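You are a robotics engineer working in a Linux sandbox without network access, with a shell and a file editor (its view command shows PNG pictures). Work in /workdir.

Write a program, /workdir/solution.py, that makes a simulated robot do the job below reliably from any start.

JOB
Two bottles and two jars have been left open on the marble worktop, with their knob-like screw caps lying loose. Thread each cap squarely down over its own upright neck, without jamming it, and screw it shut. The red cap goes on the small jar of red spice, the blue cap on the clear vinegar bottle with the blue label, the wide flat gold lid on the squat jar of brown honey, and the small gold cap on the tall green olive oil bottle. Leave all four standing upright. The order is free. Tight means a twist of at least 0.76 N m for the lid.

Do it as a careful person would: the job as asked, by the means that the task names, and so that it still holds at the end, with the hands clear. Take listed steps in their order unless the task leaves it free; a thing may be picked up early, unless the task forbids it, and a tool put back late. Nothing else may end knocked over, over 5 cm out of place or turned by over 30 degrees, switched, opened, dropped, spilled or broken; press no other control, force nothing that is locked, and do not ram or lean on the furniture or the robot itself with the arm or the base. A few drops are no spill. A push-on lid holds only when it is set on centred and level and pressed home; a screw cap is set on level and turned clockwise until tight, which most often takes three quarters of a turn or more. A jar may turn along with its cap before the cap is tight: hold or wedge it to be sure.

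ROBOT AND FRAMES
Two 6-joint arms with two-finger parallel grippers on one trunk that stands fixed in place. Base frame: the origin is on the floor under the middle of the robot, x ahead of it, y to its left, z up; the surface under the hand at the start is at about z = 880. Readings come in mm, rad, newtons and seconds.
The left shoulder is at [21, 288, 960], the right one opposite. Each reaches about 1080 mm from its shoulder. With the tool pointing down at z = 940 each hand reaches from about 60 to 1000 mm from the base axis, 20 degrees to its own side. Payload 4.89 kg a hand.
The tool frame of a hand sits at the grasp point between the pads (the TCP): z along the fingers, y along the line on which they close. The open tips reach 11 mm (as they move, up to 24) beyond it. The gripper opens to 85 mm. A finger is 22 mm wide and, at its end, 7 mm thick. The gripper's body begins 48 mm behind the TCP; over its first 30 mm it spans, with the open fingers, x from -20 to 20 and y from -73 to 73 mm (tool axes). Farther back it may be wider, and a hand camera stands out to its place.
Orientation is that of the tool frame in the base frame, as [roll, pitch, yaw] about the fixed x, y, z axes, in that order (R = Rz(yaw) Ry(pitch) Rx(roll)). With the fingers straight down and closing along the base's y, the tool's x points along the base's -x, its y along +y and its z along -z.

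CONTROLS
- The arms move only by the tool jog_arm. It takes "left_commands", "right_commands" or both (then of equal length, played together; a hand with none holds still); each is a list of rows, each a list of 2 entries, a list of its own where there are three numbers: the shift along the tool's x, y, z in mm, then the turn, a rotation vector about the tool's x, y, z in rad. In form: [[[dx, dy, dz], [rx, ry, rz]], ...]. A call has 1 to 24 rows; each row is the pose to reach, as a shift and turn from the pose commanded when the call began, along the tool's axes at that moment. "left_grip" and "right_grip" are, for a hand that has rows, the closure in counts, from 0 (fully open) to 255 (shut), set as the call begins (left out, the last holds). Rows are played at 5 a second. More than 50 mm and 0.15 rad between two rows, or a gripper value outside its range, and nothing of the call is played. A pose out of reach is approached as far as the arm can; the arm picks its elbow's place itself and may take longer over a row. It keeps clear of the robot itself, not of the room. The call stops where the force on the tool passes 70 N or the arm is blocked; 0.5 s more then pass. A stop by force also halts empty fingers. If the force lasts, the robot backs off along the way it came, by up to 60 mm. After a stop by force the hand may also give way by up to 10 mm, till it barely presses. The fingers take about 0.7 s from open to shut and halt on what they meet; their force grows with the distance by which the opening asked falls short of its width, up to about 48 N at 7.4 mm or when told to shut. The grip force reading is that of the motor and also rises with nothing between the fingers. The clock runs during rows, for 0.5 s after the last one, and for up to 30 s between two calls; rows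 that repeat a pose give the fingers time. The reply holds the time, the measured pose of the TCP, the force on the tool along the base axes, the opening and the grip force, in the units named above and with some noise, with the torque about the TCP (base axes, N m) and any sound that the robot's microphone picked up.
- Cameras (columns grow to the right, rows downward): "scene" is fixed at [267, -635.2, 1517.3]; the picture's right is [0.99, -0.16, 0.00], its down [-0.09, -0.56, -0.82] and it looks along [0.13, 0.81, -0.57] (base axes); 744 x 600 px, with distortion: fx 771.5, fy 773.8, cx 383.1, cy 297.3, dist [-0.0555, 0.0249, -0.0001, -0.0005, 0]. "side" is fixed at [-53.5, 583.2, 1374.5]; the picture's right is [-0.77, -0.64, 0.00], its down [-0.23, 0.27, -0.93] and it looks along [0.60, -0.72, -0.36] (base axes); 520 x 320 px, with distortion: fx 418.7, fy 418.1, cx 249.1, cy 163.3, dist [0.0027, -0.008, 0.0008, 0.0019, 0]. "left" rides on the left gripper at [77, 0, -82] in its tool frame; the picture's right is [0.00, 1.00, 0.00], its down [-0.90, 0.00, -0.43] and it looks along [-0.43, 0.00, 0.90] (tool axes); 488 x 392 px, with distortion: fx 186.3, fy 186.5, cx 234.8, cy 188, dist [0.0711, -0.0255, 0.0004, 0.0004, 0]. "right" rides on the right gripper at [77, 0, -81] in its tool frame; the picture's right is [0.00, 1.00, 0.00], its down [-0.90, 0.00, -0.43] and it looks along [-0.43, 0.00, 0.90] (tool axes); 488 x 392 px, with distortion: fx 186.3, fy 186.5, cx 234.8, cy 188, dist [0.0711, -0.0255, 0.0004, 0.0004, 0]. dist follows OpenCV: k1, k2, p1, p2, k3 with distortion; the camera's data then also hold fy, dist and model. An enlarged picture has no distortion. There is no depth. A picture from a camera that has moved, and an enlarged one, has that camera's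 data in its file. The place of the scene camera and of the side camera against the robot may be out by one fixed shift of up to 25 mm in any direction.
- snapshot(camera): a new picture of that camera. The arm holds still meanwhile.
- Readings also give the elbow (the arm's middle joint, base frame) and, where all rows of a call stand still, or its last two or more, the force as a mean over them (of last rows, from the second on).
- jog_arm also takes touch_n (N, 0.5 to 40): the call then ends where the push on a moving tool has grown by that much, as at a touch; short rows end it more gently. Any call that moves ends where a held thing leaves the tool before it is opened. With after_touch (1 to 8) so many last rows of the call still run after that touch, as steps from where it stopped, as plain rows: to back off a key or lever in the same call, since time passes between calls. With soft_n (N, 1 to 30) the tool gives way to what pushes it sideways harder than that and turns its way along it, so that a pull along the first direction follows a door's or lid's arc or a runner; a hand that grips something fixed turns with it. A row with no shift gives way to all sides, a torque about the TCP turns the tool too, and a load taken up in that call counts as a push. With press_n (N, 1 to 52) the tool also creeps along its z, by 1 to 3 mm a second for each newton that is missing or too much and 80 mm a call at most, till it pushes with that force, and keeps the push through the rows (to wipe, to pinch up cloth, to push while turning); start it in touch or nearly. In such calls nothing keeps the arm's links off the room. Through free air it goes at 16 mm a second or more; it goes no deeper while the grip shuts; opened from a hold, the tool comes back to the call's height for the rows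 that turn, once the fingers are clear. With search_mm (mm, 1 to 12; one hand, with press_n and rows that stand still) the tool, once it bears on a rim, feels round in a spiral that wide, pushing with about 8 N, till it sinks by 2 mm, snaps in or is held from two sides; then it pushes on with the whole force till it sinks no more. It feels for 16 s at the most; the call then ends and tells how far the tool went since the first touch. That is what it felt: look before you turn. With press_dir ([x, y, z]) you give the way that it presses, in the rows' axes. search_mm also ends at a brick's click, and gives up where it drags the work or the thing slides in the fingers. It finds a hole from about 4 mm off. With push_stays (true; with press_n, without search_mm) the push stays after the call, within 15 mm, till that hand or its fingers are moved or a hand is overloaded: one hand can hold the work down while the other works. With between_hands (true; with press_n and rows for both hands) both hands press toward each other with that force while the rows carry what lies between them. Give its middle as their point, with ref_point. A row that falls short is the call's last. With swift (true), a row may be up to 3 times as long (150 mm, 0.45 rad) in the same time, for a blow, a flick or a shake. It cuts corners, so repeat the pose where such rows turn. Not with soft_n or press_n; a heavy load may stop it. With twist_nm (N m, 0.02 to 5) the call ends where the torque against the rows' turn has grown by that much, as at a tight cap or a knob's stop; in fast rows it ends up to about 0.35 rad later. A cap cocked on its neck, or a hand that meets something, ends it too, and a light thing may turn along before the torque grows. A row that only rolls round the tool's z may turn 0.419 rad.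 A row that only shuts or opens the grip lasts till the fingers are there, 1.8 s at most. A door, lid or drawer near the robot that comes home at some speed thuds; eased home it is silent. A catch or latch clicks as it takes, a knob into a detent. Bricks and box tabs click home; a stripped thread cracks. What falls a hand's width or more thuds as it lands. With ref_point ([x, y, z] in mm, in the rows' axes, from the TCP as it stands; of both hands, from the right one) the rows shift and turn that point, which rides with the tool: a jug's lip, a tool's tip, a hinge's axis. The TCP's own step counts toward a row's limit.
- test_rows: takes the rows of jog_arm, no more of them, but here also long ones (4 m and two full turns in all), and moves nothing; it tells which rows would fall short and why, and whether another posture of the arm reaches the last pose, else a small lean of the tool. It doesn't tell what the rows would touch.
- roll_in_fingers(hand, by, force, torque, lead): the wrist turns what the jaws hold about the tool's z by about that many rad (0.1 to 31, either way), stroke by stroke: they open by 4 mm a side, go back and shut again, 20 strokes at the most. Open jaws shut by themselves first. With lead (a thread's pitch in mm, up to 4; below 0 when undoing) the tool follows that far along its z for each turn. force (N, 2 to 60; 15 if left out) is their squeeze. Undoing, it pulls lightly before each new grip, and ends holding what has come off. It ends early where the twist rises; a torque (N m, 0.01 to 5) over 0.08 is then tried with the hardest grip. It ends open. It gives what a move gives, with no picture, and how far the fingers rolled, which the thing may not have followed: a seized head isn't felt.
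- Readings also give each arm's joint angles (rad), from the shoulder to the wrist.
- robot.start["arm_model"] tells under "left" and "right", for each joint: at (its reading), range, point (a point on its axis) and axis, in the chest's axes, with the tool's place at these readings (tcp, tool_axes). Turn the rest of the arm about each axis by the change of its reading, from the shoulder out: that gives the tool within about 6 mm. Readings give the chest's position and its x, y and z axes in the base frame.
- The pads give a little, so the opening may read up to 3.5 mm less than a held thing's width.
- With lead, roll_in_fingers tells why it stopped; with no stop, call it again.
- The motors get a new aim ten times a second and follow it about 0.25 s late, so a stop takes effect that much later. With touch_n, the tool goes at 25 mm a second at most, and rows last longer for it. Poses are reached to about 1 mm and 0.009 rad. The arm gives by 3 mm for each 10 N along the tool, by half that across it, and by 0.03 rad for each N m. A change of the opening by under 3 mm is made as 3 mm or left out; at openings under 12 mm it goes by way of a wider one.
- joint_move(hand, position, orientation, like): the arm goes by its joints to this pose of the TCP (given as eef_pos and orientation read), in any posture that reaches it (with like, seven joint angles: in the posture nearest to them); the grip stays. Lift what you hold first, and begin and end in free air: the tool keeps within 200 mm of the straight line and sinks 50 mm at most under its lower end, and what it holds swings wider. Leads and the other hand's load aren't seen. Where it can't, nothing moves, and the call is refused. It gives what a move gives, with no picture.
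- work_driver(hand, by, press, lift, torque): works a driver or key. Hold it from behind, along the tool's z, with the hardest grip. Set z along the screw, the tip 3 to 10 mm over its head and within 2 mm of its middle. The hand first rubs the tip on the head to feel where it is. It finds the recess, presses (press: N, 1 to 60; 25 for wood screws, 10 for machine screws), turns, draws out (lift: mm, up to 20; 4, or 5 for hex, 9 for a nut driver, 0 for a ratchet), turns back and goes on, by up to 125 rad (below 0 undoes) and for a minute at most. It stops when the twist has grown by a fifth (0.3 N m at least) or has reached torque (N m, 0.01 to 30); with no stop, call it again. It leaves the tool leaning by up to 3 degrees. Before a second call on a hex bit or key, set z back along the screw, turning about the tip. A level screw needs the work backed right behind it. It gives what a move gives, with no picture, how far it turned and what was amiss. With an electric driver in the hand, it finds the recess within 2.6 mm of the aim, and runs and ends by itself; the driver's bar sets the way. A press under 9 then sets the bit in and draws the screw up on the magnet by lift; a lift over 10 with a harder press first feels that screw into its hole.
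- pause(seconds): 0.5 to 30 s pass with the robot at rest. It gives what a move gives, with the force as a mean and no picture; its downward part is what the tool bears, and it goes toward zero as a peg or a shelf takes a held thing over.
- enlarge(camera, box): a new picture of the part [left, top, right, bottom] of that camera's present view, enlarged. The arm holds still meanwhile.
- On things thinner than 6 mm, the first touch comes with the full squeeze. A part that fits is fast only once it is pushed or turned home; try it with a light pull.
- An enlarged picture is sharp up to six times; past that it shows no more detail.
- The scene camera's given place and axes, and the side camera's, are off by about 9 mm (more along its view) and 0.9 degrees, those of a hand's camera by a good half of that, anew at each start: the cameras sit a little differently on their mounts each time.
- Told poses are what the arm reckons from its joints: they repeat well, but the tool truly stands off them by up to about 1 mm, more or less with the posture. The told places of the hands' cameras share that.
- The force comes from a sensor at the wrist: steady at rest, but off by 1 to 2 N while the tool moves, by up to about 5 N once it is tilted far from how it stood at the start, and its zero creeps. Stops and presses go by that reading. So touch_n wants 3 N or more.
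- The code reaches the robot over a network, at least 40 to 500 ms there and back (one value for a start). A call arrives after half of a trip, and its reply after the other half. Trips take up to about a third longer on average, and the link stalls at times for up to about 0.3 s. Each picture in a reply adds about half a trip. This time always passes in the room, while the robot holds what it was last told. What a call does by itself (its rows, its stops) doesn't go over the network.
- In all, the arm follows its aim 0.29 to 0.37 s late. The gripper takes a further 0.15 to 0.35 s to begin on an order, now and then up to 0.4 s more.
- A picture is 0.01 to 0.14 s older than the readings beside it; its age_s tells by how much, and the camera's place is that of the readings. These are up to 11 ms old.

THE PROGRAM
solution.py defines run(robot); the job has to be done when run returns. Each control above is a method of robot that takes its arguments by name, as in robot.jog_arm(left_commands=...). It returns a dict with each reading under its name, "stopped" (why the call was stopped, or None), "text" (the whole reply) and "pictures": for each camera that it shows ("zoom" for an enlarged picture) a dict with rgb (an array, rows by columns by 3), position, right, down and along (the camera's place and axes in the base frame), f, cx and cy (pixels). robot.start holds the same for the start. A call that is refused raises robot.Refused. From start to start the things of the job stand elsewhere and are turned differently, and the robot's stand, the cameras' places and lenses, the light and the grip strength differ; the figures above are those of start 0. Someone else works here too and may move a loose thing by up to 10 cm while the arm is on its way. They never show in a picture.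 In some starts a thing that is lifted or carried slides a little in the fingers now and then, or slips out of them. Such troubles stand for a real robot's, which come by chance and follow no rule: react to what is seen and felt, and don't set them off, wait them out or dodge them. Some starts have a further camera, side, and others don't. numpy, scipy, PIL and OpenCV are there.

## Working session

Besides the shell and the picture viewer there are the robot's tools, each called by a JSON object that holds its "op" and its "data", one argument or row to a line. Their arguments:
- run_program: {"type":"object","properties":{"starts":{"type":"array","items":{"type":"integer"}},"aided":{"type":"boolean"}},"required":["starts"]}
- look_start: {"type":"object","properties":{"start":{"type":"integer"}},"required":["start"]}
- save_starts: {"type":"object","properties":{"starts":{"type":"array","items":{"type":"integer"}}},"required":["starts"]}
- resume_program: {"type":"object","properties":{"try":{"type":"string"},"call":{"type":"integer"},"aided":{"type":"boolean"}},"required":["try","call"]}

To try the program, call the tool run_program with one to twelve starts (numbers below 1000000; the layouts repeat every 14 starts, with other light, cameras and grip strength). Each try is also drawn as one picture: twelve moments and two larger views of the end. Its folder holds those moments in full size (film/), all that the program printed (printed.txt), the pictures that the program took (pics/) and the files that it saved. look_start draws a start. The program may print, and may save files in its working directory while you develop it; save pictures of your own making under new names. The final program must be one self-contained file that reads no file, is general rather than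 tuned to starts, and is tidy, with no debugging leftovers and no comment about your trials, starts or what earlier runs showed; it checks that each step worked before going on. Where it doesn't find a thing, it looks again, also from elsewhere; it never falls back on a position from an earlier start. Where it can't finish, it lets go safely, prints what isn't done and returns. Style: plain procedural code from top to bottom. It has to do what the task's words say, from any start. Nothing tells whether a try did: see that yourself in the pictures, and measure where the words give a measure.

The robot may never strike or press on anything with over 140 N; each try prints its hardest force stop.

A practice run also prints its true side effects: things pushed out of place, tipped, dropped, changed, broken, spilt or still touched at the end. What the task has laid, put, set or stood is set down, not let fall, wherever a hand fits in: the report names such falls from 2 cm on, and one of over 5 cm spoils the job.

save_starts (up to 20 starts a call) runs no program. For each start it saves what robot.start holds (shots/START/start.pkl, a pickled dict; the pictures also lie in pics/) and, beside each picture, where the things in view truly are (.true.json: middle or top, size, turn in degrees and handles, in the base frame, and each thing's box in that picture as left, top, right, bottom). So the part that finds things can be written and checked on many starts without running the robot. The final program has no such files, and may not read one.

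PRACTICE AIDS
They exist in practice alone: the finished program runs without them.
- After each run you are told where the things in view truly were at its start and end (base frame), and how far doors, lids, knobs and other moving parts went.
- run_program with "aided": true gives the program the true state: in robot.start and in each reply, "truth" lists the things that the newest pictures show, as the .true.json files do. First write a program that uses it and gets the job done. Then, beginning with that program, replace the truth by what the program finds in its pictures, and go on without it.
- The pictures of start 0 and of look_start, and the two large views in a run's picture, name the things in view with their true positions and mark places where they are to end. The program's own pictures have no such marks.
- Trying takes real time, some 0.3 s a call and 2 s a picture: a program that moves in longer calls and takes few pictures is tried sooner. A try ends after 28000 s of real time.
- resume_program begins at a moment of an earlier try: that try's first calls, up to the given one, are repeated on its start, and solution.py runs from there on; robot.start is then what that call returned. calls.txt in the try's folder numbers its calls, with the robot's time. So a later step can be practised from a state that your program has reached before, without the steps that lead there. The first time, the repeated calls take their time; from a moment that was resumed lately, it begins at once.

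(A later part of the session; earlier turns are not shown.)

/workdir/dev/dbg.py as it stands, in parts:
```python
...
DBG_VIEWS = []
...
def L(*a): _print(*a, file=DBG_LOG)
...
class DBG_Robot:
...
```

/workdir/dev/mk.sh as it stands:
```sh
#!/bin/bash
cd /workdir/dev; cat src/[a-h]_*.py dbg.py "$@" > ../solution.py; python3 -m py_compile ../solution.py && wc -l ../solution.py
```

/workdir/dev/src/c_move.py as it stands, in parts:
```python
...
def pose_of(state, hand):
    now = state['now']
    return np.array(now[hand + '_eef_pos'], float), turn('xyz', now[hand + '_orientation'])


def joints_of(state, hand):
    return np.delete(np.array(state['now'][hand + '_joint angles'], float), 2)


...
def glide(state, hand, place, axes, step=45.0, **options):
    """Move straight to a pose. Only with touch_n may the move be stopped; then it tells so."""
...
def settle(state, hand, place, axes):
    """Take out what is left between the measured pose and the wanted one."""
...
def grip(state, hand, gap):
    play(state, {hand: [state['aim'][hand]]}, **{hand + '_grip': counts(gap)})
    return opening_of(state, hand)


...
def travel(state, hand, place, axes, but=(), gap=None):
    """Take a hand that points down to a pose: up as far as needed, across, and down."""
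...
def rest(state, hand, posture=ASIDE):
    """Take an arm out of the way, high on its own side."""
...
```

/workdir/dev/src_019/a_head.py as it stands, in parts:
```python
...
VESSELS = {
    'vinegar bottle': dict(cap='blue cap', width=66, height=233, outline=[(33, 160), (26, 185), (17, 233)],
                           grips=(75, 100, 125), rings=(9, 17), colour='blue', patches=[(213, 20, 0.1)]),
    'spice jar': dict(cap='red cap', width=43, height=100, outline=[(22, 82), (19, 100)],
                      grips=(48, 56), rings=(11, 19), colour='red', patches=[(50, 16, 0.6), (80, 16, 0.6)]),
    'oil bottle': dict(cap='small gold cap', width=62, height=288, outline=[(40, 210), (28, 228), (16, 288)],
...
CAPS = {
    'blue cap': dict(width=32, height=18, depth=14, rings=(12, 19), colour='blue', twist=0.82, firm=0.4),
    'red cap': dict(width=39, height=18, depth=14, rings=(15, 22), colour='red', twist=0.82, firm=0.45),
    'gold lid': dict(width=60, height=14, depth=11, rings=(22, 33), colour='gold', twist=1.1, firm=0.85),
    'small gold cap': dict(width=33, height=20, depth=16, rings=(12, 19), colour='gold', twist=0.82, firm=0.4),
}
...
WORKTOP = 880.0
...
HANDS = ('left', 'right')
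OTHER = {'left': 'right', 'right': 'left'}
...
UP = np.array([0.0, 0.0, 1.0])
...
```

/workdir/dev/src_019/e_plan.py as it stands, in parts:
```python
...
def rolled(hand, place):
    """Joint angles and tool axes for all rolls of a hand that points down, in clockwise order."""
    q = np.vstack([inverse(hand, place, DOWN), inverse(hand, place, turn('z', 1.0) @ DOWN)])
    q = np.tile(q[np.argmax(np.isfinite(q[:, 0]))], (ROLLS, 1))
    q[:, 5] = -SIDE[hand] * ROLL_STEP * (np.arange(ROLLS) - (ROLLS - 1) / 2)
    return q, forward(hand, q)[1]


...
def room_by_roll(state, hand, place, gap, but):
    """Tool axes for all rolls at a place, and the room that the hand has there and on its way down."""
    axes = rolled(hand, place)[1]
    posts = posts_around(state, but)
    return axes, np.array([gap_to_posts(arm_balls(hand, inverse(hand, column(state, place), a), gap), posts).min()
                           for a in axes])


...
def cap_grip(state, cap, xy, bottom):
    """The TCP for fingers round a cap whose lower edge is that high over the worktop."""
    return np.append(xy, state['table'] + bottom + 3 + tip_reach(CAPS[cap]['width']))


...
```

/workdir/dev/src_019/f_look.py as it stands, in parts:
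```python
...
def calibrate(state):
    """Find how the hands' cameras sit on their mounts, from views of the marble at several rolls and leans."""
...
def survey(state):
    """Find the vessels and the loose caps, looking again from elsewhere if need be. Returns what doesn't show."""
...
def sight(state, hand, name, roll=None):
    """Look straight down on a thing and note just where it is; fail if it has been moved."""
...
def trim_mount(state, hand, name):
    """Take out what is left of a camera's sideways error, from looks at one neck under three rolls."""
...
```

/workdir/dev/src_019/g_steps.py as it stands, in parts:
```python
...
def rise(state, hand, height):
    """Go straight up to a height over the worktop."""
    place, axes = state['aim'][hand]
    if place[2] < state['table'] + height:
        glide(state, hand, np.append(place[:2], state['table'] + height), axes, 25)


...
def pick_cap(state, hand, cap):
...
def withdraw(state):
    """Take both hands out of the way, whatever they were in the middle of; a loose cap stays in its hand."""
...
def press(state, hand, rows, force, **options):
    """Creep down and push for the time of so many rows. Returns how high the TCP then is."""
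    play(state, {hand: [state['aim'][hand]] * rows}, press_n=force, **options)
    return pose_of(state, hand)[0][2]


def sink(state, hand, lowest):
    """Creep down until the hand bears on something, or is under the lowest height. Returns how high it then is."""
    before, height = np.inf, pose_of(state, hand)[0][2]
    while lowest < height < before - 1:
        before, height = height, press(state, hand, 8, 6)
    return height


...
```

```bash
cd /workdir/dev; cat x3.py; echo ------; cat x4.py; echo ------; cat t11.py; echo -----; cat fake.py; echo ----; cat t6.py; cat lg.sh; cat ed.py
```

```text
def cap_pose(state, cap, xy, axes, lean, on_edge):
    halves = np.array([CAPS[cap]['height'], CAPS[cap]['width']])[::-1 if on_edge else 1] / 2
    depths = np.minimum(halves - 3 - 10 * abs(np.sin(lean)), 7)
    tips = np.append(xy, state['table'] + halves[0] - depths[0]) + np.sign(lean) * depths[1] * axes[:, 0]
    axes = axes @ turn('y', lean)
    return tips - tip_reach(CAPS[cap]['width']) * axes[:, 2], axes

def run(robot):
    robot = DBG_Robot(robot)
    first = pickle.load(open('/workdir/runs/019_start29/views.pkl', 'rb')) if False else None
    state = dict(robot=robot, now=robot.start, table=WORKTOP, mount=None, trimmed=set(), home={}, missing=[], round=0,
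                 place={}, capped=set(), tight=set(), carried={}, hold=None, failed={hand: [] for hand in HANDS})
    state['aim'] = {hand: pose_of(state, hand) for hand in HANDS}
    calibrate(state); survey(state); withdraw(state)
    def looks(tag):
        DBG_VIEWS.append(tag)
        for cap in CAPS:
            hand = 'left' if state['place'][cap][1] > 0 else 'right'
            rest(state, OTHER[hand])
            place, axes = plan_look(state, hand, cap, 0); travel(state, hand, place, axes); settle(state, hand, place, axes)
            picture(state, hand, 3, UP)
        withdraw(state)
        for y in (320, 180, 40):
            poses = {hand: (np.array([480, y - 450 * (hand == 'right'), state['table'] + 410]), DOWN) for hand in HANDS}
            look_with_both(state, poses, 1.4, (-0.1, 0, 1))
        withdraw(state)
    looks('upright')
    for on_edge in (False, True):
        for cap in CAPS:
            xy = state['place'][cap]; w = CAPS[cap]['width']
            hand = 'left' if xy[1] > 0 else 'right'
            rest(state, OTHER[hand])
            best = []
            for axes in rolled(hand, cap_grip(state, cap, xy, 0))[1]:
                ps = [cap_pose(state, cap, xy, axes, l, False) for l in np.radians([45, 0, -45])]
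                q = np.vstack([inverse(hand, column(state, p), a) for p, a in ps]); b = arm_balls(hand, q, w + 16)
                best.append((min(gap_to_posts(b, posts_around(state, [cap])).min(), np.nan_to_num(gap_to_own_arm(b).min(), nan=-9), 40) - 3 * abs(np.nan_to_num(q[0, 5])), axes))
            if not on_edge: state[cap] = max(best, key=lambda b: b[0])
            room, axes = state[cap]
            _print(cap, round(room), axes[:, 0].round(2))
            a, b = cap_pose(state, cap, xy, axes, np.pi / 4, on_edge), cap_pose(state, cap, xy, axes, -np.pi / 4, not on_edge)
            come_down(state, hand, cap, *a, w + 16); shut_on(state, hand, cap, w)
            glide(state, hand, a[0] + 30 * UP, a[1], 10); glide(state, hand, b[0] + 20 * UP, b[1])
            settle(state, hand, b[0] + 20 * UP, b[1])
            set_down(state, hand, *b, w + 10); rise(state, hand, 330)
            place, axes = forward(hand, ASIDE)[:2]; travel(state, hand, place[0], axes[0])
        looks('inverted' if on_edge else 'edge')
    pickle.dump(DBG_VIEWS, open('views.pkl', 'wb'))
------

def cap_pose(state, cap, xy, axes, lean, on_edge):
    halves = np.array([CAPS[cap]['height'], CAPS[cap]['width']])[::-1 if on_edge else 1] / 2
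    depths = np.minimum(halves - 3 - 10 * abs(np.sin(lean)), 7)
    tips = np.append(xy, state['table'] + halves[0] - depths[0]) + np.sign(lean) * depths[1] * axes[:, 0]
    axes = axes @ turn('y', lean)
    return tips - tip_reach(CAPS[cap]['width']) * axes[:, 2], axes

def run(robot):
    robot = DBG_Robot(robot)
    first = pickle.load(open('/workdir/runs/019_start29/views.pkl', 'rb')) if False else None
    state = dict(robot=robot, now=robot.start, table=WORKTOP, mount=None, trimmed=set(), home={}, missing=[], round=0,
                 place={}, capped=set(), tight=set(), carried={}, hold=None, failed={hand: [] for hand in HANDS})
    state['aim'] = {hand: pose_of(state, hand) for hand in HANDS}
    calibrate(state); survey(state); withdraw(state)
    def looks(tag):
        DBG_VIEWS.append(tag)
        for cap in CAPS:
            hand = 'left' if state['place'][cap][1] > 0 else 'right'
            rest(state, OTHER[hand])
            place, axes = plan_look(state, hand, cap, 0); travel(state, hand, place, axes); settle(state, hand, place, axes)
            picture(state, hand, 3, UP)
        withdraw(state)
        for y in (320, 180, 40):
            poses = {hand: (np.array([480, y - 450 * (hand == 'right'), state['table'] + 410]), DOWN) for hand in HANDS}
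            look_with_both(state, poses, 1.4, (-0.1, 0, 1))
        withdraw(state)
    for cap in CAPS:
        xy = state['place'][cap]; w = CAPS[cap]['width']
        hand = 'left' if xy[1] > 0 else 'right'
        rest(state, OTHER[hand])
        best = []
        for axes in rolled(hand, cap_grip(state, cap, xy, 0))[1]:
            ps = [cap_pose(state, cap, xy, axes, l, False) for l in np.radians([45, 0, -45])]
            q = np.vstack([inverse(hand, column(state, p), a) for p, a in ps]); b = arm_balls(hand, q, w + 16)
            best.append((min(gap_to_posts(b, posts_around(state, [cap])).min(), np.nan_to_num(gap_to_own_arm(b).min(), nan=-9), 40) - 3 * abs(np.nan_to_num(q[0, 5])), axes))
        room, axes = max(best, key=lambda b: b[0])
        for on_edge in (False, True):
            a, b = cap_pose(state, cap, xy, axes, np.pi / 4, on_edge), cap_pose(state, cap, xy, axes, -np.pi / 4, not on_edge)
            if on_edge:
                play(state, {hand: [cap_pose(state, cap, xy, axes, l, True) for l in np.linspace(-np.pi / 4, np.pi / 4, 13)[1:]] + [a]})
            else:
                come_down(state, hand, cap, *a, w + 16)
            shut_on(state, hand, cap, w)
            glide(state, hand, a[0] + 30 * UP, a[1], 10); glide(state, hand, b[0] + 12 * UP, b[1])
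            settle(state, hand, b[0] + 12 * UP, b[1])
            glide(state, hand, b[0] - 3 * UP, b[1], 1.5, touch_n=4)
            grip(state, hand, w + 8)
        rise(state, hand, 330)
        rest(state, hand)
    looks('inverted')
    pickle.dump(DBG_VIEWS, open('views.pkl', 'wb'))
------
import pickle,glob,sys
for f in ('a_head','b_geom','c_move','d_see'): exec(open(f'/workdir/dev/src/{f}.py').read())
np.set_printoptions(suppress=True,linewidth=200,precision=2)
def load(d):
    vs=[v for v in pickle.load(open(d+'/views.pkl','rb')) if not isinstance(v,str)]
    for v in vs: v['rgb']=cv2.imdecode(v['png'],1)
    return vs
def profile(state, view, cap, xy):
    radii, angles = np.linspace(0.1, 0.9, 17) * CAPS[cap]['width'] / 2, np.linspace(0, 2 * np.pi, 60, endpoint=False)
    ring = radii[:, None] * np.exp(1j * angles)
    points = np.stack(np.broadcast_arrays(xy[0] + ring.real, xy[1] + ring.imag, state['table'] + CAPS[cap]['height']), -1)
    pixels = project(view, state['mount'][view['hand']], points).astype(np.float32)
    levels = np.log(np.median(cv2.remap(view['rgb'], pixels, None, cv2.INTER_LINEAR), 1) + 25.0)
    return levels - levels.mean(0)
def caplooks(d):
    out=[]
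    for v in load(d):
        if v['caller'] not in ('sight','looks') or not v['mount']: continue
        c=mounted(v,v['mount'][v['hand']])[0]
        for cap in CAPS:
            if cap in v['place'] and np.linalg.norm(v['place'][cap]-c[:2])<6:
                st=dict(mount=v['mount'],table=v['table'],capped=set())
                top,rings=looks_of(st,cap)[:2]
                xy,r=ring_search(st,[v],v['place'][cap],st['table']+top,rings,12,0.25)
                out.append((cap,d,v,st,xy,r))
    return out
if __name__=='__main__':
    P={c:[] for c in CAPS}
    for d in sorted(glob.glob('/workdir/runs/01[89]*'))+['/workdir/runs/024_start29']:
        for cap,d,v,st,xy,r in caplooks(d): P[cap].append((d[-11:],r,profile(st,v,cap,xy)))
    for cap,L in P.items():
        A=np.array([p for _,_,p in L]); up=A[:-1]
        print(cap,len(L),'round',np.array([r for _,r,_ in L]))
        D=np.sqrt(((A[:,None]-A[None])**2).mean((2,3)))
        print('  up-up max',D[:-1,:-1].max().round(3),'95%',np.percentile(D[:-1,:-1],95).round(3),'inv-up min',D[-1,:-1].min().round(3))
        print('  up mean',up.mean((0,2))); print('  up sd  ',up.mean(2).std(0)); print('  inv    ',A[-1].mean(1))
-----
"""A crude stand-in for the robot, to catch slips of the pen: perfect vision, no physics."""
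import sys, re, glob, json, time
import numpy as np
src = ''.join(open(f'/workdir/dev/src/{f}.py').read() for f in ('a_head','b_geom','c_move','d_see','e_plan','f_look','g_steps'))
exec(src)
exec(open('/workdir/dev/t6.py').read().split('\n',2)[2].split('if __name__')[0])
class Fake:
    class Refused(Exception): pass
    def __init__(s, n, move=None, events=()):
        st = layout(n); s.pl = {k: v.astype(float) for k, v in st['place'].items()}; s.faces = st['faces']; s.on = {}; s.ang = {}
        if move: s.pl[move[0]] = s.pl[move[0]] + move[1]
        s.q = {h: RESTS[2].copy() for h in HANDS}; s.gap = {h: 85. for h in HANDS}; s.held = {h: None for h in HANDS}
        s.n = 0; s.t = 0; s.tz = 0; s.events = set(events); s.low = {}; s.start = s.read()
    def read(s, stopped=None):
        r = dict(stopped=stopped, text=stopped or '', clock=s.t)
        for h in HANDS:
            p, R = forward(h, s.q[h])[:2]
            r.update({h+'_eef_pos': p[0], h+'_orientation': Rotation.from_matrix(R[0]).as_euler('xyz'), h+'_joint angles': np.insert(s.q[h], 2, 0),
                      h+'_finger_gap': s.gap[h], h+'_gripper_force': 40 if s.held[h] or s.gap[h] == 0 else 0, h+'_force': [0,0,0], h+'_wrist_torque': [0,0,s.tz]})
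        return r
    def joint_move(s, hand, position, orientation, like):
        s.n += 1; s.t += 2
        if 'refuse' in s.events and like[5] < -1: s.events.discard('refuse'); raise s.Refused('no way')
        s.q[hand] = np.delete(like, 2); return s.read()
    def at(s, p):
        for k, xy in s.pl.items():
            if np.linalg.norm(xy - p[:2]) < 14 and p[2] - 24 < 880 + THINGS[k]['height'] + 3: return k
    def jog_arm(s, **k):
        s.n += 1; stopped = None
        for h in HANDS:
            rows = k.get(h + '_commands')
            if not rows: continue
            assert 1 <= len(rows) <= 24
            s.t += len(rows) / 5 + 0.8
            p0, R0 = [a[0] for a in forward(h, s.q[h])[:2]]
            if h + '_grip' in k:
                want = 85 * (1 - k[h + '_grip'] / 255); th = s.held[h] or s.at(p0)
                if th in VESSELS and R0[2, 2] < -0.95: w = CAPS[VESSELS[th]['cap']]['width'] - (0 if th in s.on else 3)
                else: w = THINGS[th]['width'] if th else 0
                if want < w:
                    s.gap[h] = w - 1; s.held[h] = th
                    if th in CAPS: s.pl.pop(th, None)
                else:
                    s.gap[h] = want
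                    if s.held[h] in CAPS:
                        v = s.at(p0)
                        if v: s.on[v] = s.held[h]; s.ang[v] = 0
                        else: s.pl[s.held[h]] = p0[:2]
                    s.held[h] = None
            last = (p0, R0)
            for sh, rv in rows:
                p, R = p0 + R0 @ sh, R0 @ Rotation.from_rotvec(rv).as_matrix()
                assert np.linalg.norm(p - last[0]) <= 50.01 and Rotation.from_matrix(last[1].T @ R).magnitude() <= 0.1501, (p, last[0], Rotation.from_matrix(last[1].T @ R).magnitude())
                q = inverse(h, p, R, np.sign(s.q[h][4]))[0]
                if np.isnan(q).any() or np.abs(q - s.q[h]).max() > 1: print('  !! bad row', q, s.q[h], p); return s.read('out of reach')
                v = s.held[h]
                if v in s.on and R[2, 2] < -0.95:
                    if 'twist_nm' in k:
                        s.ang[v] += Rotation.from_matrix(last[1].T @ R).as_rotvec()[2]
                        if s.ang[v] > 4.4 or ('jam' in s.events and s.ang[v] > 1): s.events.discard('jam'); stopped = 'the torque grew'; s.q[h] = q; break
                    elif p[2] > p0[2] + 3 and s.held[OTHER[h]] == v:
                        if s.ang[v] > 0: stopped = 'touch'; break
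                        s.held[h] = s.on.pop(v)
                if s.held[h] in VESSELS and R[2, 2] < -0.95 and 'twist_nm' not in k: s.pl[s.held[h]] = p[:2]
                s.q[h] = q; last = (p, R)
                b = arm_balls(h, q, s.gap[h]); near = [n for n in s.pl if np.linalg.norm(s.pl[n] - p[:2]) > 16]
                g = gap_to_posts(b, posts_of(dict(place=s.pl, table=880, capped=set(s.on)), near))[0]
                ga = gap_to_arm(b, arm_balls(OTHER[h], s.q[OTHER[h]], s.gap[OTHER[h]]))[0]
                if min(g, ga) < 2 and len(k) < 4: s.low[(h, round(g), round(ga))] = p.round()
            if 'press_n' in k and 'twist_nm' not in k:
                p, R = last; v = next((n for n in VESSELS if np.linalg.norm(s.pl[n] - p[:2]) < 3)); c = CAPS[VESSELS[v]['cap']]
                z = 880 + VESSELS[v]['height'] + (tip_reach(0) + 3 if s.gap[h] == 0 else tip_reach(c['width']) + 5 - c['depth'])
                if 'rim' in s.events and s.held[h] in CAPS:
                    z += 12
                    if 'search_mm' in k: s.events.discard('rim')
                s.q[h] = inverse(h, np.append(p[:2], z), R)[0]
            if 'slip' in s.events and s.held[h] in CAPS and last[0][2] > 1200:
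                s.events.discard('slip'); s.pl[s.held[h]] = np.array([380., last[0][1]]); s.held[h] = None; s.gap[h] = 0; stopped = 'left the tool'
        return s.read(stopped)
def picture(state, hand, *a): return None
def fit_mount(views): return np.zeros(7)
def picture(state, hand, *a): return {'hand': hand}
def find(state, views, name, found):
    r = state['robot']
    return r.pl[name].copy() if name in r.pl and (name in state['capped']) == (name in r.on) else None
def ring_search(state, views, xy, *a):
    near = [p for p in state['robot'].pl.values() if np.linalg.norm(p - xy) < 12]
    return (near[0].copy(), 0.6) if near else (xy, 0)
def squareness(state, *a): return state['robot'].faces
if __name__ == '__main__':
    for a in sys.argv[1:]:
        n, *ev = a.split(',')
        r = Fake(int(n), events=ev); print('==', a, flush=True); run(r); print('calls', r.n, 'time', round(r.t), r.on.keys(), list(r.low.items())[:8])
----
import pickle,json,glob,time,sys
for f in ('a_head','b_geom','c_move','d_see','e_plan'): exec(open(f'/workdir/dev/src/{f}.py').read())
np.set_printoptions(suppress=True,linewidth=200,precision=2)
def layout(n):
    th={}
    for f in glob.glob(f'/workdir/shots/{n}/pics/*.true.json'):
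        for t in json.load(open(f))['things']: th[t['name']]=t
    place={k:np.array(th[v]['centre'][:2]) for k,v in {'spice jar':'spice jar','honey jar':'honey jar','vinegar bottle':'bottle of white vinegar','oil bottle':'olive oil bottle'}.items()}
    caps={'red cap':(370,40),'blue cap':(370,-100),'gold lid':(380,150),'small gold cap':(380,270)}
    which={32:'blue cap',39:'red cap',60:'gold lid',33:'small gold cap'}[int(th['lid']['size'][0])]
    sh=np.array(th['lid']['centre'][:2])-caps[which]
    place.update({k:v+sh for k,v in caps.items()})
    st=dict(place=place,home=dict(place),table=880.,capped=set(),faces=(np.radians(th['olive oil bottle']['yaw'])+np.pi/4)%(np.pi/2)-np.pi/4,front=min(p[0] for p in place.values()),now={},aim={},mount={h:np.zeros(7) for h in HANDS},round=0,failed={h:[] for h in HANDS},carried={},hold=None)
    for h in HANDS: put(st,h,ASIDE)
    return st
def put(st,h,q,gap=85):
    p,R=forward(h,q)[:2]; st['aim'][h]=(p[0],R[0])
    st['now'].update({h+'_joint angles':np.insert(q,2,0),h+'_finger_gap':gap,h+'_eef_pos':p[0],h+'_orientation':Rotation.from_matrix(R[0]).as_euler('xyz')})
def show(st,P):
    z=P['axes'][:,2]
    r=swing_route(st,P['holder'],ASIDE,P['way'][-1],arm_balls(P['capper'],P['wait'],85))
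    return f"{P['capper'][0]}: {P['score']:.0f} az{np.degrees(np.arctan2(z[1],z[0])):.0f} t{np.degrees(np.arcsin(-z[2])):.0f} u{P['axes'][2,0]:.0f} h{P['height']} q={P['way'][-1]} n{len(P['rolls'])} r{len(r)} w{P['wait'][0]} g{gap_to_arm(arm_balls(P['holder'],P['way'],85),arm_balls(P['capper'],P['wait'],85)).min():.0f}"
if __name__=='__main__':
  for n in [int(a) for a in sys.argv[1:]] or [0,1,3,4,5,6,7,8,9,10,11,12,13]:
    st=layout(n)
    for name,v in VESSELS.items():
        for k in range(3):
            t=time.time(); P=plan_closing(st,name)
            if P: print(n,name[:3],show(st,P),f'{time.time()-t:.0f}s',flush=True); break
            try: who,hand,axes,spot=plan_shift(st,name)
            except RuntimeError as e: print(n,name,e); break
            print(n,name[:3],'SHIFT',who,hand,spot-st['place'][who]); st['place'][who]=spot
        st['capped'].add(name); del st['place'][v['cap']]
#!/bin/bash
grep -v -E "DBG (find|leg|mount)|^left.|^right.|^chest|^  |^ clock" /workdir/runs/$1/log.txt | sed -e 's/the torque grew by the amount asked; the commanded pose is now the measured one/twist/; s/^DBG //' | cut -c1-${2:-260}
def sub(f, a, b):
    f = '/workdir/dev/src/' + f
    s = open(f).read()
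    assert s.count(a) == 1, (f, s.count(a), a)
    open(f, 'w').write(s.replace(a, b))
```

```bash
cd /workdir; ls runs; ls runs/019_start31; sed -n 1,200p runs/019_start31/log.txt | cut -c1-260 | sed -n 60,130p
```

```text
002_start0
003_start0
004_start0
005_start0
006_start0
007_start0
007_start10
008_start0
008_start10
009_start0
010_start0
011_start0
012_start0
013_start1
014_start1
015_start1
016_start1
017_start3
017_start4
017_start5
018_start14
018_start15
018_start18
018_start19
018_start20
018_start21
018_start22
018_start23
018_start24
018_start25
018_start26
018_start27
019_start28
019_start29
019_start31
019_start32
019_start33
019_start34
019_start35
020_start31
021_start29
022_start29
023_start29
024_start29
024_start32
calls.txt
film
film.png
log.txt
pics
printed.txt
solution.py
views.pkl
C 44 83.1 trim_mount/sight/settle/glide   (l F1 g85) R[521.1, -432.6, 1196.1] y2.88 F[0.1, 0.1, 0.3] T0.01 g85.2/0  
C 45 84.4 trim_mount/sight/settle/glide   (l F0 g85) R[521.1, -432.6, 1196.8] y2.88 F[-0.3, -0.2, -0.1] T0.02 g85.2/0  
C 46 None trim_mount/sight/picture {'camera': 'right'}   
SIGHT [ 449.4 -413.8] [ 1.4 -1.7] 0.68
C 47 90.1 trim_mount/sight/travel   (l F0 g85) R[383.2, -450.2, 1197.0] y0.52 F[0.0, 0.2, 0.1] T0.0 g85.2/0  
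C 48 91.4 trim_mount/sight/settle/glide   (l F0 g85) R[383.3, -451.1, 1196.0] y0.52 F[1.0, 0.1, 0.3] T0.02 g85.2/0  
C 49 None trim_mount/sight/picture {'camera': 'right'}   
SIGHT [ 447.  -413.8] [-2.4 -0. ] 0.7
TRIM right [ 1.174 -1.68   2.492  0.005 -0.007  0.011  0.278] [ 448.2 -413.3] 0.257341
PLAN vinegar bottle right: 85 az-60 t4 u1 h75 n21 w-0.4 [ 0.96  0.49  1.24  0.09 -1.48 -0.01]
C 50 96.9 pick_cap/sight/travel   (l F0 g85) R[332.3, -268.5, 981.7] y1.05 F[0.0, -0.3, -0.1] T0.02 g85.2/0  
C 51 98.2 pick_cap/sight/settle/glide   (l F0 g85) R[331.5, -267.8, 981.7] y1.05 F[0.0, -0.1, -0.1] T0.03 g85.2/0  
C 52 99.5 pick_cap/sight/settle/glide   (l F0 g85) R[332.2, -266.9, 982.6] y1.05 F[-0.5, -0.1, -0.2] T0.01 g85.2/0  
C 53 100.9 pick_cap/sight/settle/glide   (l F0 g85) R[331.5, -267.9, 982.6] y1.05 F[0.0, -0.5, -0.2] T0.02 g85.2/0  
C 54 None pick_cap/sight/picture {'camera': 'right'}   
SIGHT [ 370.3 -200.3] [-1.2  0.7] 0.49
C 55 103.8 pick_cap/come_down/travel {'right_grip': 111}  (l F0 g85) R[369.9, -200.1, 942.1] y1.22 F[0.1, -0.3, 0.1] T-0.02 g48.4/0  
C 56 107.3 pick_cap/come_down/glide {'touch_n': 5}  (l F0 g85) R[370.3, -200.5, 907.0] y1.22 F[0.0, 0.6, 0.5] T-0.01 g48.4/0  
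C 57 108.8 pick_cap/shut_on/grip {'right_grip': 255}  (l F1 g85) R[370.3, -200.5, 907.1] y1.22 F[0.1, 0.2, 0.5] T0.0 g31.3/40  
C 58 110.4 pick_cap/rise/glide   (l F0 g85) R[370.3, -200.5, 950.5] y1.22 F[0.3, 0.2, -0.9] T-0.01 g31.3/41  
C 59 112.1 hold_vessel/rest/travel   (l F0 g85) R[372.8, -219.9, 1010.3] y1.39 F[0.7, -0.3, -0.5] T-0.01 g0.0/33  ['stopped in row 4 (right hand): the held thing left the tool; the commanded pose is now the measured one']
PRINT Trouble: the right hand was stopped on its way
TB travel:321 < rest:391 < hold_vessel:982 < close_vessel:1152 < next_step:1197 < one_round:1214 < run:1224
C 60 None print {'camera': 'scene'}   ['taken']
C 61 115.5 withdraw/rise/glide   (l F0 g85) R[372.5, -220.1, 1210.6] y1.39 F[0.6, -0.8, 0.0] T-0.01 g0.0/33  ['heard: thud']
C 62 119.7 withdraw/rest/travel   (l F0 g85) R[386.7, -542.4, 1329.1] y3.14 F[-0.5, 0.3, 0.1] T-0.01 g0.0/33  
PRINT Trouble: the blue cap has slipped out of the fingers
TB check_carried:963 < withdraw:1029 < one_round:1204 < run:1224
C 63 None print {'camera': 'scene'}   ['taken']
C 64 121.7 withdraw/grip {'right_grip': 219}  (l F1 g85) R[386.7, -542.3, 1329.1] y3.14 F[-0.1, 0.2, -0.1] T-0.01 g12.1/0  
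C 65 125.1 survey/look_with_both {'left_grip': 0, 'right_grip': 0}  L[478.9, 319.3, 1290.6] y3.14 F[0.0, -0.2, -0.1] T0.0 g85.2/0 R[479.3, -129.4, 1290.2] y-3.14 F[-0.1, -0.6, -0.3] T0.0 g84.9/0  
C 66 None survey/look_with_both/picture {'camera': 'left'}   
C 67 None survey/look_with_both/picture {'camera': 'right'}   
C 68 128.2 survey/look_with_both {'left_grip': 0, 'right_grip': 0}  L[479.4, 179.7, 1291.5] y3.14 F[-0.1, -0.4, -0.1] T0.0 g85.2/0 R[479.8, -270.0, 1290.2] y-3.14 F[-0.6, -0.1, -0.5] T0.0 g84.9/0  
C 69 None survey/look_with_both/picture {'camera': 'left'}   
C 70 None survey/look_with_both/picture {'camera': 'right'}   
C 71 131.4 survey/look_with_both {'left_grip': 0, 'right_grip': 0}  L[478.9, 38.9, 1292.0] y3.14 F[-0.5, -0.1, 0.1] T0.0 g85.2/0 R[479.3, -410.3, 1290.3] y-3.14 F[0.4, -0.6, 0.2] T0.0 g84.9/0  
C 72 None survey/look_with_both/picture {'camera': 'left'}   
C 73 None survey/look_with_both/picture {'camera': 'right'}   
FIND vinegar bottle [ 447.4 -412.9] 0.51@447,-413 0.18@430,-362 0.50@447,-413 0.16@432,-335
FIND spice jar [499.4 -86.6] 0.50@499,-87 0.20@376,-74 0.44@499,-86 0.50@499,-87
FIND oil bottle [526.4 219.5] 0.41@526,220 0.01@545,243 0.41@526,220 0.29@526,217
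FIND honey jar [512.4  15.2] 0.51@512,15 0.50@512,16 0.51@512,15 0.36@512,11
FIND blue cap None 0.06@465,-439 0.08@472,-523 0.16@452,-470 0.04@461,-514
FIND red cap [370.3 -61.1] 0.86@370,-61 0.11@510,-68 0.16@368,-69 0.13@370,-46
FIND gold lid [380.3  48.9] 0.74@380,49 0.25@373,168 0.47@380,57 0.37@384,45
FIND small gold cap [380.5 169.8] 0.76@380,170 0.26@602,-595 0.05@627,-631 0.07@359,86
C 74 136.2 survey/look_with_both {'left_grip': 0, 'right_grip': 0}  L[388.9, 379.8, 1290.8] y3.14 F[0.0, -0.4, 0.1] T-0.01 g85.2/0 R[389.4, -69.9, 1290.2] y-3.14 F[-0.3, -0.6, -1.0] T0.0 g84.9/0  
C 75 None survey/look_with_both/picture {'camera': 'left'}   
C 76 None survey/look_with_both/picture {'camera': 'right'}   
C 77 139.3 survey/look_with_both {'left_grip': 0, 'right_grip': 0}  L[389.2, 239.5, 1290.9] y3.14 F[-0.1, 0.0, -0.1] T0.01 g85.2/0 R[389.5, -210.3, 1290.3] y-3.14 F[-0.3, 0.2, -1.1] T0.01 g84.9/0  
C 78 None survey/look_with_both/picture {'camera': 'left'}   
C 79 None survey/look_with_both/picture {'camera': 'right'}   
C 80 142.5 survey/look_with_both {'left_grip': 0, 'right_grip': 0}  L[389.0, 99.3, 1291.8] y3.14 F[-0.4, 0.2, -0.2] T-0.02 g85.2/0 R[389.9, -350.2, 1290.8] y-3.14 F[0.1, 0.1, -0.1] T0.02 g84.9/0  
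C 81 None survey/look_with_both/picture {'camera': 'left'}   
C 82 None survey/look_with_both/picture {'camera': 'right'}   
FIND vinegar bottle [ 446.6 -413. ] 0.42@447,-413 0.42@447,-413 0.42@447,-413 0.10@425,-318
FIND spice jar [499.5 -87.8] 0.43@499,-88 0.07@362,-65 0.43@499,-88 0.21@497,-85
FIND oil bottle [526.4 219.5] 0.41@526,220 0.07@535,199 0.41@526,220 0.14@523,216
FIND honey jar [512.5  15.1] 0.46@512,15 0.44@513,16 0.44@512,15 0.46@512,15
FIND blue cap None 0.10@470,-448 0.08@473,-443 0.05@472,-524 0.03@437,-439
FIND red cap [370.5 -60.9] 0.86@371,-61 0.07@510,-70 0.07@520,-70 0.14@367,-68
FIND gold lid [380.5  49. ] 0.75@380,49 0.24@373,170 0.48@378,57 0.47@382,50
FIND small gold cap [380.8 170.1] 0.72@381,170 0.25@599,-595 0.04@356,8 0.07@356,86
C 83 147.7 survey/look_with_both {'left_grip': 0, 'right_grip': 0}  L[539.2, 269.5, 1291.4] y3.14 F[-0.3, -0.3, 0.2] T0.0 g85.2/0 R[539.4, -180.0, 1290.5] y-3.14 F[0.8, -0.3, -0.9] T0.01 g84.9/0  
C 84 None survey/look_with_both/picture {'camera': 'left'}   
C 85 None survey/look_with_both/picture {'camera': 'right'}   
C 86 150.8 survey/look_with_both {'left_grip': 0, 'right_grip': 0}  L[539.3, 128.7, 1291.5] y3.14 F[-0.2, 0.2, -0.2] T-0.01 g85.2/0 R[539.3, -320.6, 1290.6] y-3.14 F[-0.1, -0.1, -0.7] T-0.02 g84.9/0  
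C 87 None survey/look_with_both/picture {'camera': 'left'}   
C 88 None survey/look_with_both/picture {'camera': 'right'}   
C 89 154.0 survey/look_with_both {'left_grip': 0, 'right_grip': 0}  L[538.8, -10.5, 1292.3] y3.14 F[-0.4, -0.3, 0.2] T-0.01 g85.2/0 R[539.5, -460.0, 1290.6] y-3.14 F[0.3, 0.1, 0.2] T0.0 g84.9/0  
```

```bash
cd /workdir; grep -l search_mm runs/*/log.txt; grep -h search_mm runs/01[789]*/log.txt | cut -c1-300; echo; grep -h -c "seat_cap" runs/01[789]*/log.txt | tr '\n' ' '; echo; grep -h "seat_cap\|PLAN" runs/019_start29/log.txt | cut -c1-250 | head -50
```

```text
runs/018_start14/log.txt
runs/018_start18/log.txt
runs/018_start24/log.txt
runs/018_start25/log.txt
runs/019_start28/log.txt
runs/019_start32/log.txt
runs/019_start33/log.txt
runs/019_start34/log.txt
C 252 513.2 seat_cap/press {'press_n': 8, 'search_mm': 7}  L[522.6, 188.3, 1179.9] y3.00 F[-1.5, -9.1, 6.9] T-0.02 g32.3/35 (r F8 g62) olive oil:(522,186,1024,-110,1) gold!(522,188,1165,57,1) ['the left tool went since the first touch: [0.3, 5.7, 0.4]']
C 246 483.2 seat_cap/press {'press_n': 8, 'search_mm': 7}  (l F6 g65) R[449.3, -247.6, 1128.0] y-2.98 F[-0.1, -0.1, 1.9] T0.02 g31.1/36 bottle of:(448,-248,997,110,0) blue!(448,-248,1111,-174,0) ['the right tool went since the first touch: [1.7, -0.2, -11.3]', 'stopped in row 8 (right hand): it sank
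C 243 520.5 seat_cap/press {'press_n': 8, 'search_mm': 7}  L[375.8, -75.6, 994.1] y2.42 F[-1.7, -1.7, 4.7] T0.03 g38.7/46 (r F3 g42) spice jar:(376,-76,930,161,0) red!(376,-76,977,63,0) ['the left tool went since the first touch: [0.1, 0.1, -0.1]']
C 85 141.0 seat_cap/press {'press_n': 8, 'search_mm': 7}  (l F5 g64) R[326.4, -396.5, 1129.0] y2.77 F[0.7, 0.2, 0.6] T0.02 g31.5/47 bottle of:(326,-396,997,155,0) blue!(326,-396,1111,-160,0) ['the right tool went since the first touch: [0.6, -0.4, -11.4]', 'stopped in row 8 (right hand): it sank and
C 245 573.8 seat_cap/press {'press_n': 8, 'search_mm': 7}  L[522.9, 182.1, 1181.0] y3.00 F[-0.4, 0.2, 0.4] T0.03 g32.4/40 (r F3 g62)  ['the left tool went since the first touch: [1.5, -1.0, -13.3]', 'stopped in row 8 (left hand): it sank and bears again, or is held from two sides; the commanded pose
C 86 146.1 seat_cap/press {'press_n': 8, 'search_mm': 7}  (l F4 g65) R[451.0, -246.6, 1128.7] y-2.97 F[-0.2, -0.6, 1.0] T0.03 g30.8/43  ['the right tool went since the first touch: [1.2, 0.9, -11.5]', 'stopped in row 8 (right hand): it sank and bears again, or is held from two sides; the commanded p
C 165 321.3 seat_cap/press {'press_n': 8, 'search_mm': 7}  L[436.9, -89.1, 991.1] y2.49 F[0.8, 0.1, 0.6] T0.05 g38.2/47 (r F5 g42)  ['the left tool went since the first touch: [-1.8, -0.7, -11.3]', 'stopped in row 8 (left hand): it sank and bears again, or is held from two sides; the commanded pose 
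C 86 159.2 seat_cap/press {'press_n': 8, 'search_mm': 7}  (l F6 g66) R[412.5, -435.5, 1125.4] y2.77 F[-0.9, -0.1, 0.4] T-0.01 g31.3/40  ['the right tool went since the first touch: [1.9, 0.9, -11.5]', 'stopped in row 8 (right hand): it sank and bears again, or is held from two sides; the commanded p

0 0 0 34 31 46 13 5 29 25 35 36 32 23 25 35 34 23 38 35 30 36 
PLAN vinegar bottle right: 86 az-40 t4 u1 h125 n21 w-0.4 [ 0.99  0.52  1.2   0.07 -1.86  0.02]
C 88 172.4 seat_cap/sight/travel   (l F3 g64) R[591.2, -343.1, 1210.1] y-2.88 F[-0.2, 0.0, 0.2] T0.0 g31.1/42  
C 89 None seat_cap/sight/picture {'camera': 'right'}   
C 90 174.9 seat_cap/travel   (l F3 g64) R[520.7, -357.4, 1177.0] y3.05 F[0.6, 0.1, 0.5] T0.01 g31.1/42  
C 91 177.0 seat_cap/glide   (l F2 g64) R[521.1, -358.1, 1147.2] y3.05 F[0.3, 0.1, 0.7] T0.01 g31.1/42  
C 92 179.7 seat_cap/sink/press {'press_n': 6}  (l F3 g64) R[521.2, -357.9, 1135.7] y3.05 F[0.2, -0.4, 1.0] T0.03 g31.1/42  
C 93 182.3 seat_cap/sink/press {'press_n': 6}  (l F3 g64) R[520.8, -358.0, 1128.5] y3.05 F[0.2, -0.1, 5.3] T0.02 g31.1/42  
C 94 185.0 seat_cap/sink/press {'press_n': 6}  (l F3 g64) R[520.8, -358.0, 1128.5] y3.05 F[-0.4, -0.1, 5.9] T0.02 g31.1/42  
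PLAN spice jar left: 79 az10 t8 u1 h56 n21 w-0.75 [ 0.58 -0.45  2.16 -0.01 -1.97  0.06]
C 174 367.4 seat_cap/sight/travel   L[441.0, -231.5, 1049.4] y1.31 F[-0.3, -0.2, 0.6] T0.04 g38.9/41 (r F1 g41)  
C 175 368.8 seat_cap/sight/settle/glide   L[442.4, -232.2, 1049.4] y1.31 F[-0.2, 0.1, 0.9] T0.04 g38.9/42 (r F1 g41)  
C 176 370.2 seat_cap/sight/settle/glide   L[442.6, -232.1, 1050.4] y1.31 F[0.0, 0.1, 0.6] T0.01 g38.9/41 (r F1 g41)  
C 177 371.6 seat_cap/sight/settle/glide   L[441.2, -231.4, 1049.6] y1.32 F[0.2, 0.0, 0.6] T0.04 g38.9/41 (r F0 g41)  
C 178 None seat_cap/sight/picture {'camera': 'left'}   
C 179 375.4 seat_cap/travel   L[458.5, -148.0, 1043.5] y2.45 F[-0.1, -0.7, 0.3] T0.04 g38.9/42 (r F1 g41)  
C 180 377.4 seat_cap/glide   L[458.5, -148.3, 1013.6] y2.45 F[-0.1, -0.3, 1.1] T0.05 g38.9/41 (r F0 g41)  
C 181 379.0 seat_cap/settle/glide   L[459.2, -148.0, 1013.6] y2.45 F[-0.2, -0.7, 0.7] T0.02 g38.9/41 (r F1 g41)  
C 182 381.6 seat_cap/sink/press {'press_n': 6}  L[459.4, -148.1, 1005.2] y2.45 F[-0.2, -0.3, 0.9] T0.05 g38.9/42 (r F1 g41)  
C 183 384.3 seat_cap/sink/press {'press_n': 6}  L[459.0, -148.5, 994.6] y2.45 F[-1.3, 0.8, 3.9] T0.04 g38.9/42 (r F1 g41)  
C 184 386.9 seat_cap/sink/press {'press_n': 6}  L[458.8, -148.6, 994.5] y2.45 F[-1.1, 0.6, 5.2] T0.03 g38.9/41 (r F1 g41)  
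PLAN oil bottle left: 84 az66 t4 u1 h160 n21 w-0.75 [ 0.47  0.19  1.66  0.18 -0.88 -0.06]
C 264 564.9 seat_cap/sight/travel   L[575.3, 128.2, 1238.0] y2.10 F[0.0, 0.3, 0.1] T0.05 g31.8/42 (r F1 g61)  
C 265 None seat_cap/sight/picture {'camera': 'left'}   
C 266 568.5 seat_cap/travel   L[529.3, 199.6, 1232.8] y3.03 F[0.2, -0.3, 0.3] T0.05 g31.8/42 (r F1 g61)  
C 267 570.5 seat_cap/glide   L[529.3, 199.8, 1202.9] y3.03 F[-0.1, -0.2, 0.6] T0.05 g31.8/42 (r F1 g61)  
C 268 572.0 seat_cap/settle/glide   L[528.4, 199.1, 1201.9] y3.03 F[-0.1, -0.3, 0.2] T0.06 g31.8/42 (r F1 g61)  
C 269 573.4 seat_cap/settle/glide   L[529.1, 199.5, 1202.8] y3.03 F[0.0, 0.0, 0.2] T0.05 g31.8/42 (r F1 g61)  
C 270 576.0 seat_cap/sink/press {'press_n': 6}  L[529.3, 199.6, 1186.2] y3.03 F[-0.2, 0.1, 0.7] T0.05 g31.8/42 (r F1 g61)  
C 271 578.6 seat_cap/sink/press {'press_n': 6}  L[529.4, 199.4, 1181.1] y3.03 F[-1.2, 0.2, 7.2] T0.03 g31.8/42 (r F1 g61)  
C 272 581.3 seat_cap/sink/press {'press_n': 6}  L[528.9, 199.2, 1181.1] y3.03 F[-0.5, 0.5, 4.6] T0.04 g31.8/42 (r F1 g61)  
PLAN honey jar right: 73 az-30 t8 u1 h56 n15 w-0.75 [ 0.61 -0.16  1.97  0.09 -1.66  0.01]
C 351 763.7 seat_cap/sight/travel   (l F3 g69) R[533.0, 43.8, 1072.5] y-1.84 F[0.3, -0.2, 0.0] T0.01 g58.5/42  
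C 352 None seat_cap/sight/picture {'camera': 'right'}   
C 353 768.7 seat_cap/travel   (l F3 g69) R[511.7, -24.5, 1035.5] y2.58 F[0.7, -0.2, 0.6] T0.02 g58.5/42  
C 354 770.6 seat_cap/glide   (l F3 g69) R[511.5, -24.3, 1006.0] y2.58 F[0.6, 0.1, 0.7] T0.02 g58.5/41  
C 355 773.2 seat_cap/sink/press {'press_n': 6}  (l F3 g69) R[511.8, -24.4, 994.7] y2.58 F[0.5, -0.2, 0.8] T0.02 g58.5/41  
C 356 775.8 seat_cap/sink/press {'press_n': 6}  (l F4 g69) R[511.7, -24.3, 991.0] y2.58 F[-1.2, -0.8, 7.3] T0.04 g58.5/42  
C 357 778.4 seat_cap/sink/press {'press_n': 6}  (l F4 g69) R[511.7, -24.3, 991.0] y2.58 F[-0.8, -0.1, 7.3] T0.05 g58.5/41  
```

```bash
cd /workdir/dev; cat > x5.py <<'EOF'

def run(robot):
    robot = DBG_Robot(robot)
    state = dict(robot=robot, now=robot.start, table=WORKTOP, mount=None, trimmed=set(), home={}, missing=[], round=0,
                 place={}, capped=set(), tight=set(), carried={}, hold=None, failed={hand: [] for hand in HANDS})
    state['aim'] = {hand: pose_of(state, hand) for hand in HANDS}
    calibrate(state); survey(state); withdraw(state)
    for hand, name in (('left', 'oil bottle'), ('right', 'vinegar bottle')):
        rest(state, OTHER[hand]); trim_mount(state, hand, name)
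    for name in VESSELS:
        cap = VESSELS[name]['cap']; w = CAPS[cap]['width']
        hand = 'left' if state['place'][name][1] > -50 else 'right'
        rest(state, OTHER[hand])
        pick_cap(state, hand, cap)
        for k, off in enumerate(((0, 0), (1.2, 0), (-2, 0), (0, 2), (0, -3), (3, 0), (0, 0))):
            before = state['place'][name].copy()
            sight(state, hand, name)
            rim = cap_grip(state, cap, state['place'][name] + off, VESSELS[name]['height'])
            rolls, room = room_by_roll(state, hand, rim - CAPS[cap]['depth'] * UP, w + 12, [name])
            detour = np.nan_to_num(np.abs(rolled(hand, rim)[0][:, 5] - joints_of(state, hand)[5]))
            axes = rolls[np.argmax(np.minimum(room, 30) - detour)]
            travel(state, hand, rim + 30 * UP, axes, [name])
            glide(state, hand, rim + 8 * UP, axes, 10)
            settle(state, hand, rim + 8 * UP, axes)
            entered = rim[2] - CAPS[cap]['depth'] / 2 + 1
            h1 = sink(state, hand, rim[2] - 28); h2 = None; txt = ''
            tq = np.array(state['now'][hand + '_wrist_torque']); f = state['now'][hand + '_force']
            if h1 > entered:
                h2 = press(state, hand, 8, 8, search_mm=7) - rim[2]
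                txt = [l for l in state['now']['text'].split('\n') if 'since' in l or 'stopped' in l]
            L('RES', name, off, 'moved', (state['place'][name] - before).round(1), 'h1', round(h1 - rim[2], 1), 'F', f, 'T', tq, 'h2', h2, txt)
            if k < 6: glide(state, hand, state['aim'][hand][0] + 35 * UP, state['aim'][hand][1], 4)
        grip(state, hand, w + 12); del state['carried'][hand]; state['capped'].add(name)
        rise(state, hand, VESSELS[name]['height'] + 50)
        sight(state, hand, name)
        rest(state, hand)
    survey(state)
    pickle.dump(DBG_VIEWS, open('views.pkl', 'wb'))
EOF
./mk.sh x5.py
```

```text
1357 ../solution.py
```

{"op": "run_program", "data": {
  "starts": [29],
  "aided": true
}}

```text
start 29: the program crashed; ended at 410 s after 168 calls; force stops 0; side effects: spice was pushed out of place; spice/cap is still touched; picture: runs/025_start29/film.png
truly, at the start (base frame, mm): spice jar middle [459.0, -149.0, 930.0], turned 146.0 degrees; honey jar middle [511.0, -24.0, 928.0], turned 99.0 degrees; bottle of white vinegar middle [521.0, -358.0, 996.0], turned -21.0 degrees; olive oil bottle middle [529.0, 199.0, 1024.0], turned -112.0 degrees; lid middle [380.0, 170.0, 890.0], turned 90.0 degrees; lid middle [380.0, 50.0, 887.0], turned 90.0 degrees; lid middle [370.0, -60.0, 889.0], turned 90.0 degrees
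truly, at the end (base frame, mm): spice jar middle [511.0, -101.0, 1012.0], turned 146.0 degrees; honey jar middle [511.0, -24.0, 928.0], turned 99.0 degrees; bottle of white vinegar middle [521.0, -358.0, 996.0], turned -21.0 degrees; olive oil bottle middle [529.0, 199.0, 1024.0], turned -112.0 degrees; lid middle [511.0, -101.0, 1059.0], turned 67.0 degrees; lid middle [521.0, -358.0, 1110.0], turned 67.0 degrees; lid middle [380.0, 50.0, 887.0], turned 90.0 degrees; egg middle [630.0, -291.0, 904.0], turned 77.0 degrees; egg middle [696.0, -292.0, 904.0], turned 80.0 degrees; egg dish middle [665.0, -310.0, 894.0], turned 90.0 degrees; egg middle [629.0, -346.0, 904.0], turned 77.0 degrees; glass scraps bowl middle [660.0, 155.0, 913.0], turned 90.0 degrees; lid middle [380.0, 170.0, 890.0], turned 90.0 degrees; egg middle [696.0, -345.0, 904.0], turned 78.0 degrees; silicone spatula middle [855.0, -30.0, 886.0], turned -89.0 degrees; garlic press lever middle [839.0, -279.0, 916.0], turned to -0.0 degrees (shut 0.0, open 140.0)
truly, parts that move: dial turns from 0 (shut) to 355 (open) degrees: 0 at the start, 0 to 0 on the way, 0 at the end; salt mill top turns from 0 (shut) to 360 (open) degrees: 0 at the start, 0 to 0 on the way, 0 at the end; pepper mill top turns from 0 (shut) to 360 (open) degrees: 0 at the start, 0 to 0 on the way, 0 at the end; garlic press lever turns from 0 (shut) to 140 (open) degrees: -0 at the start, -0 to -0 on the way, -0 at the end
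Traceback (most recent call last):
  File "solution.py", line 1336, in run
    sight(state, hand, name)
    ~~~~~^^^^^^^^^^^^^^^^^^^
  File "solution.py", line 881, in sight
    raise RuntimeError(f'the {name} is no longer where it was seen')
RuntimeError: the spice jar is no longer where it was seen
```

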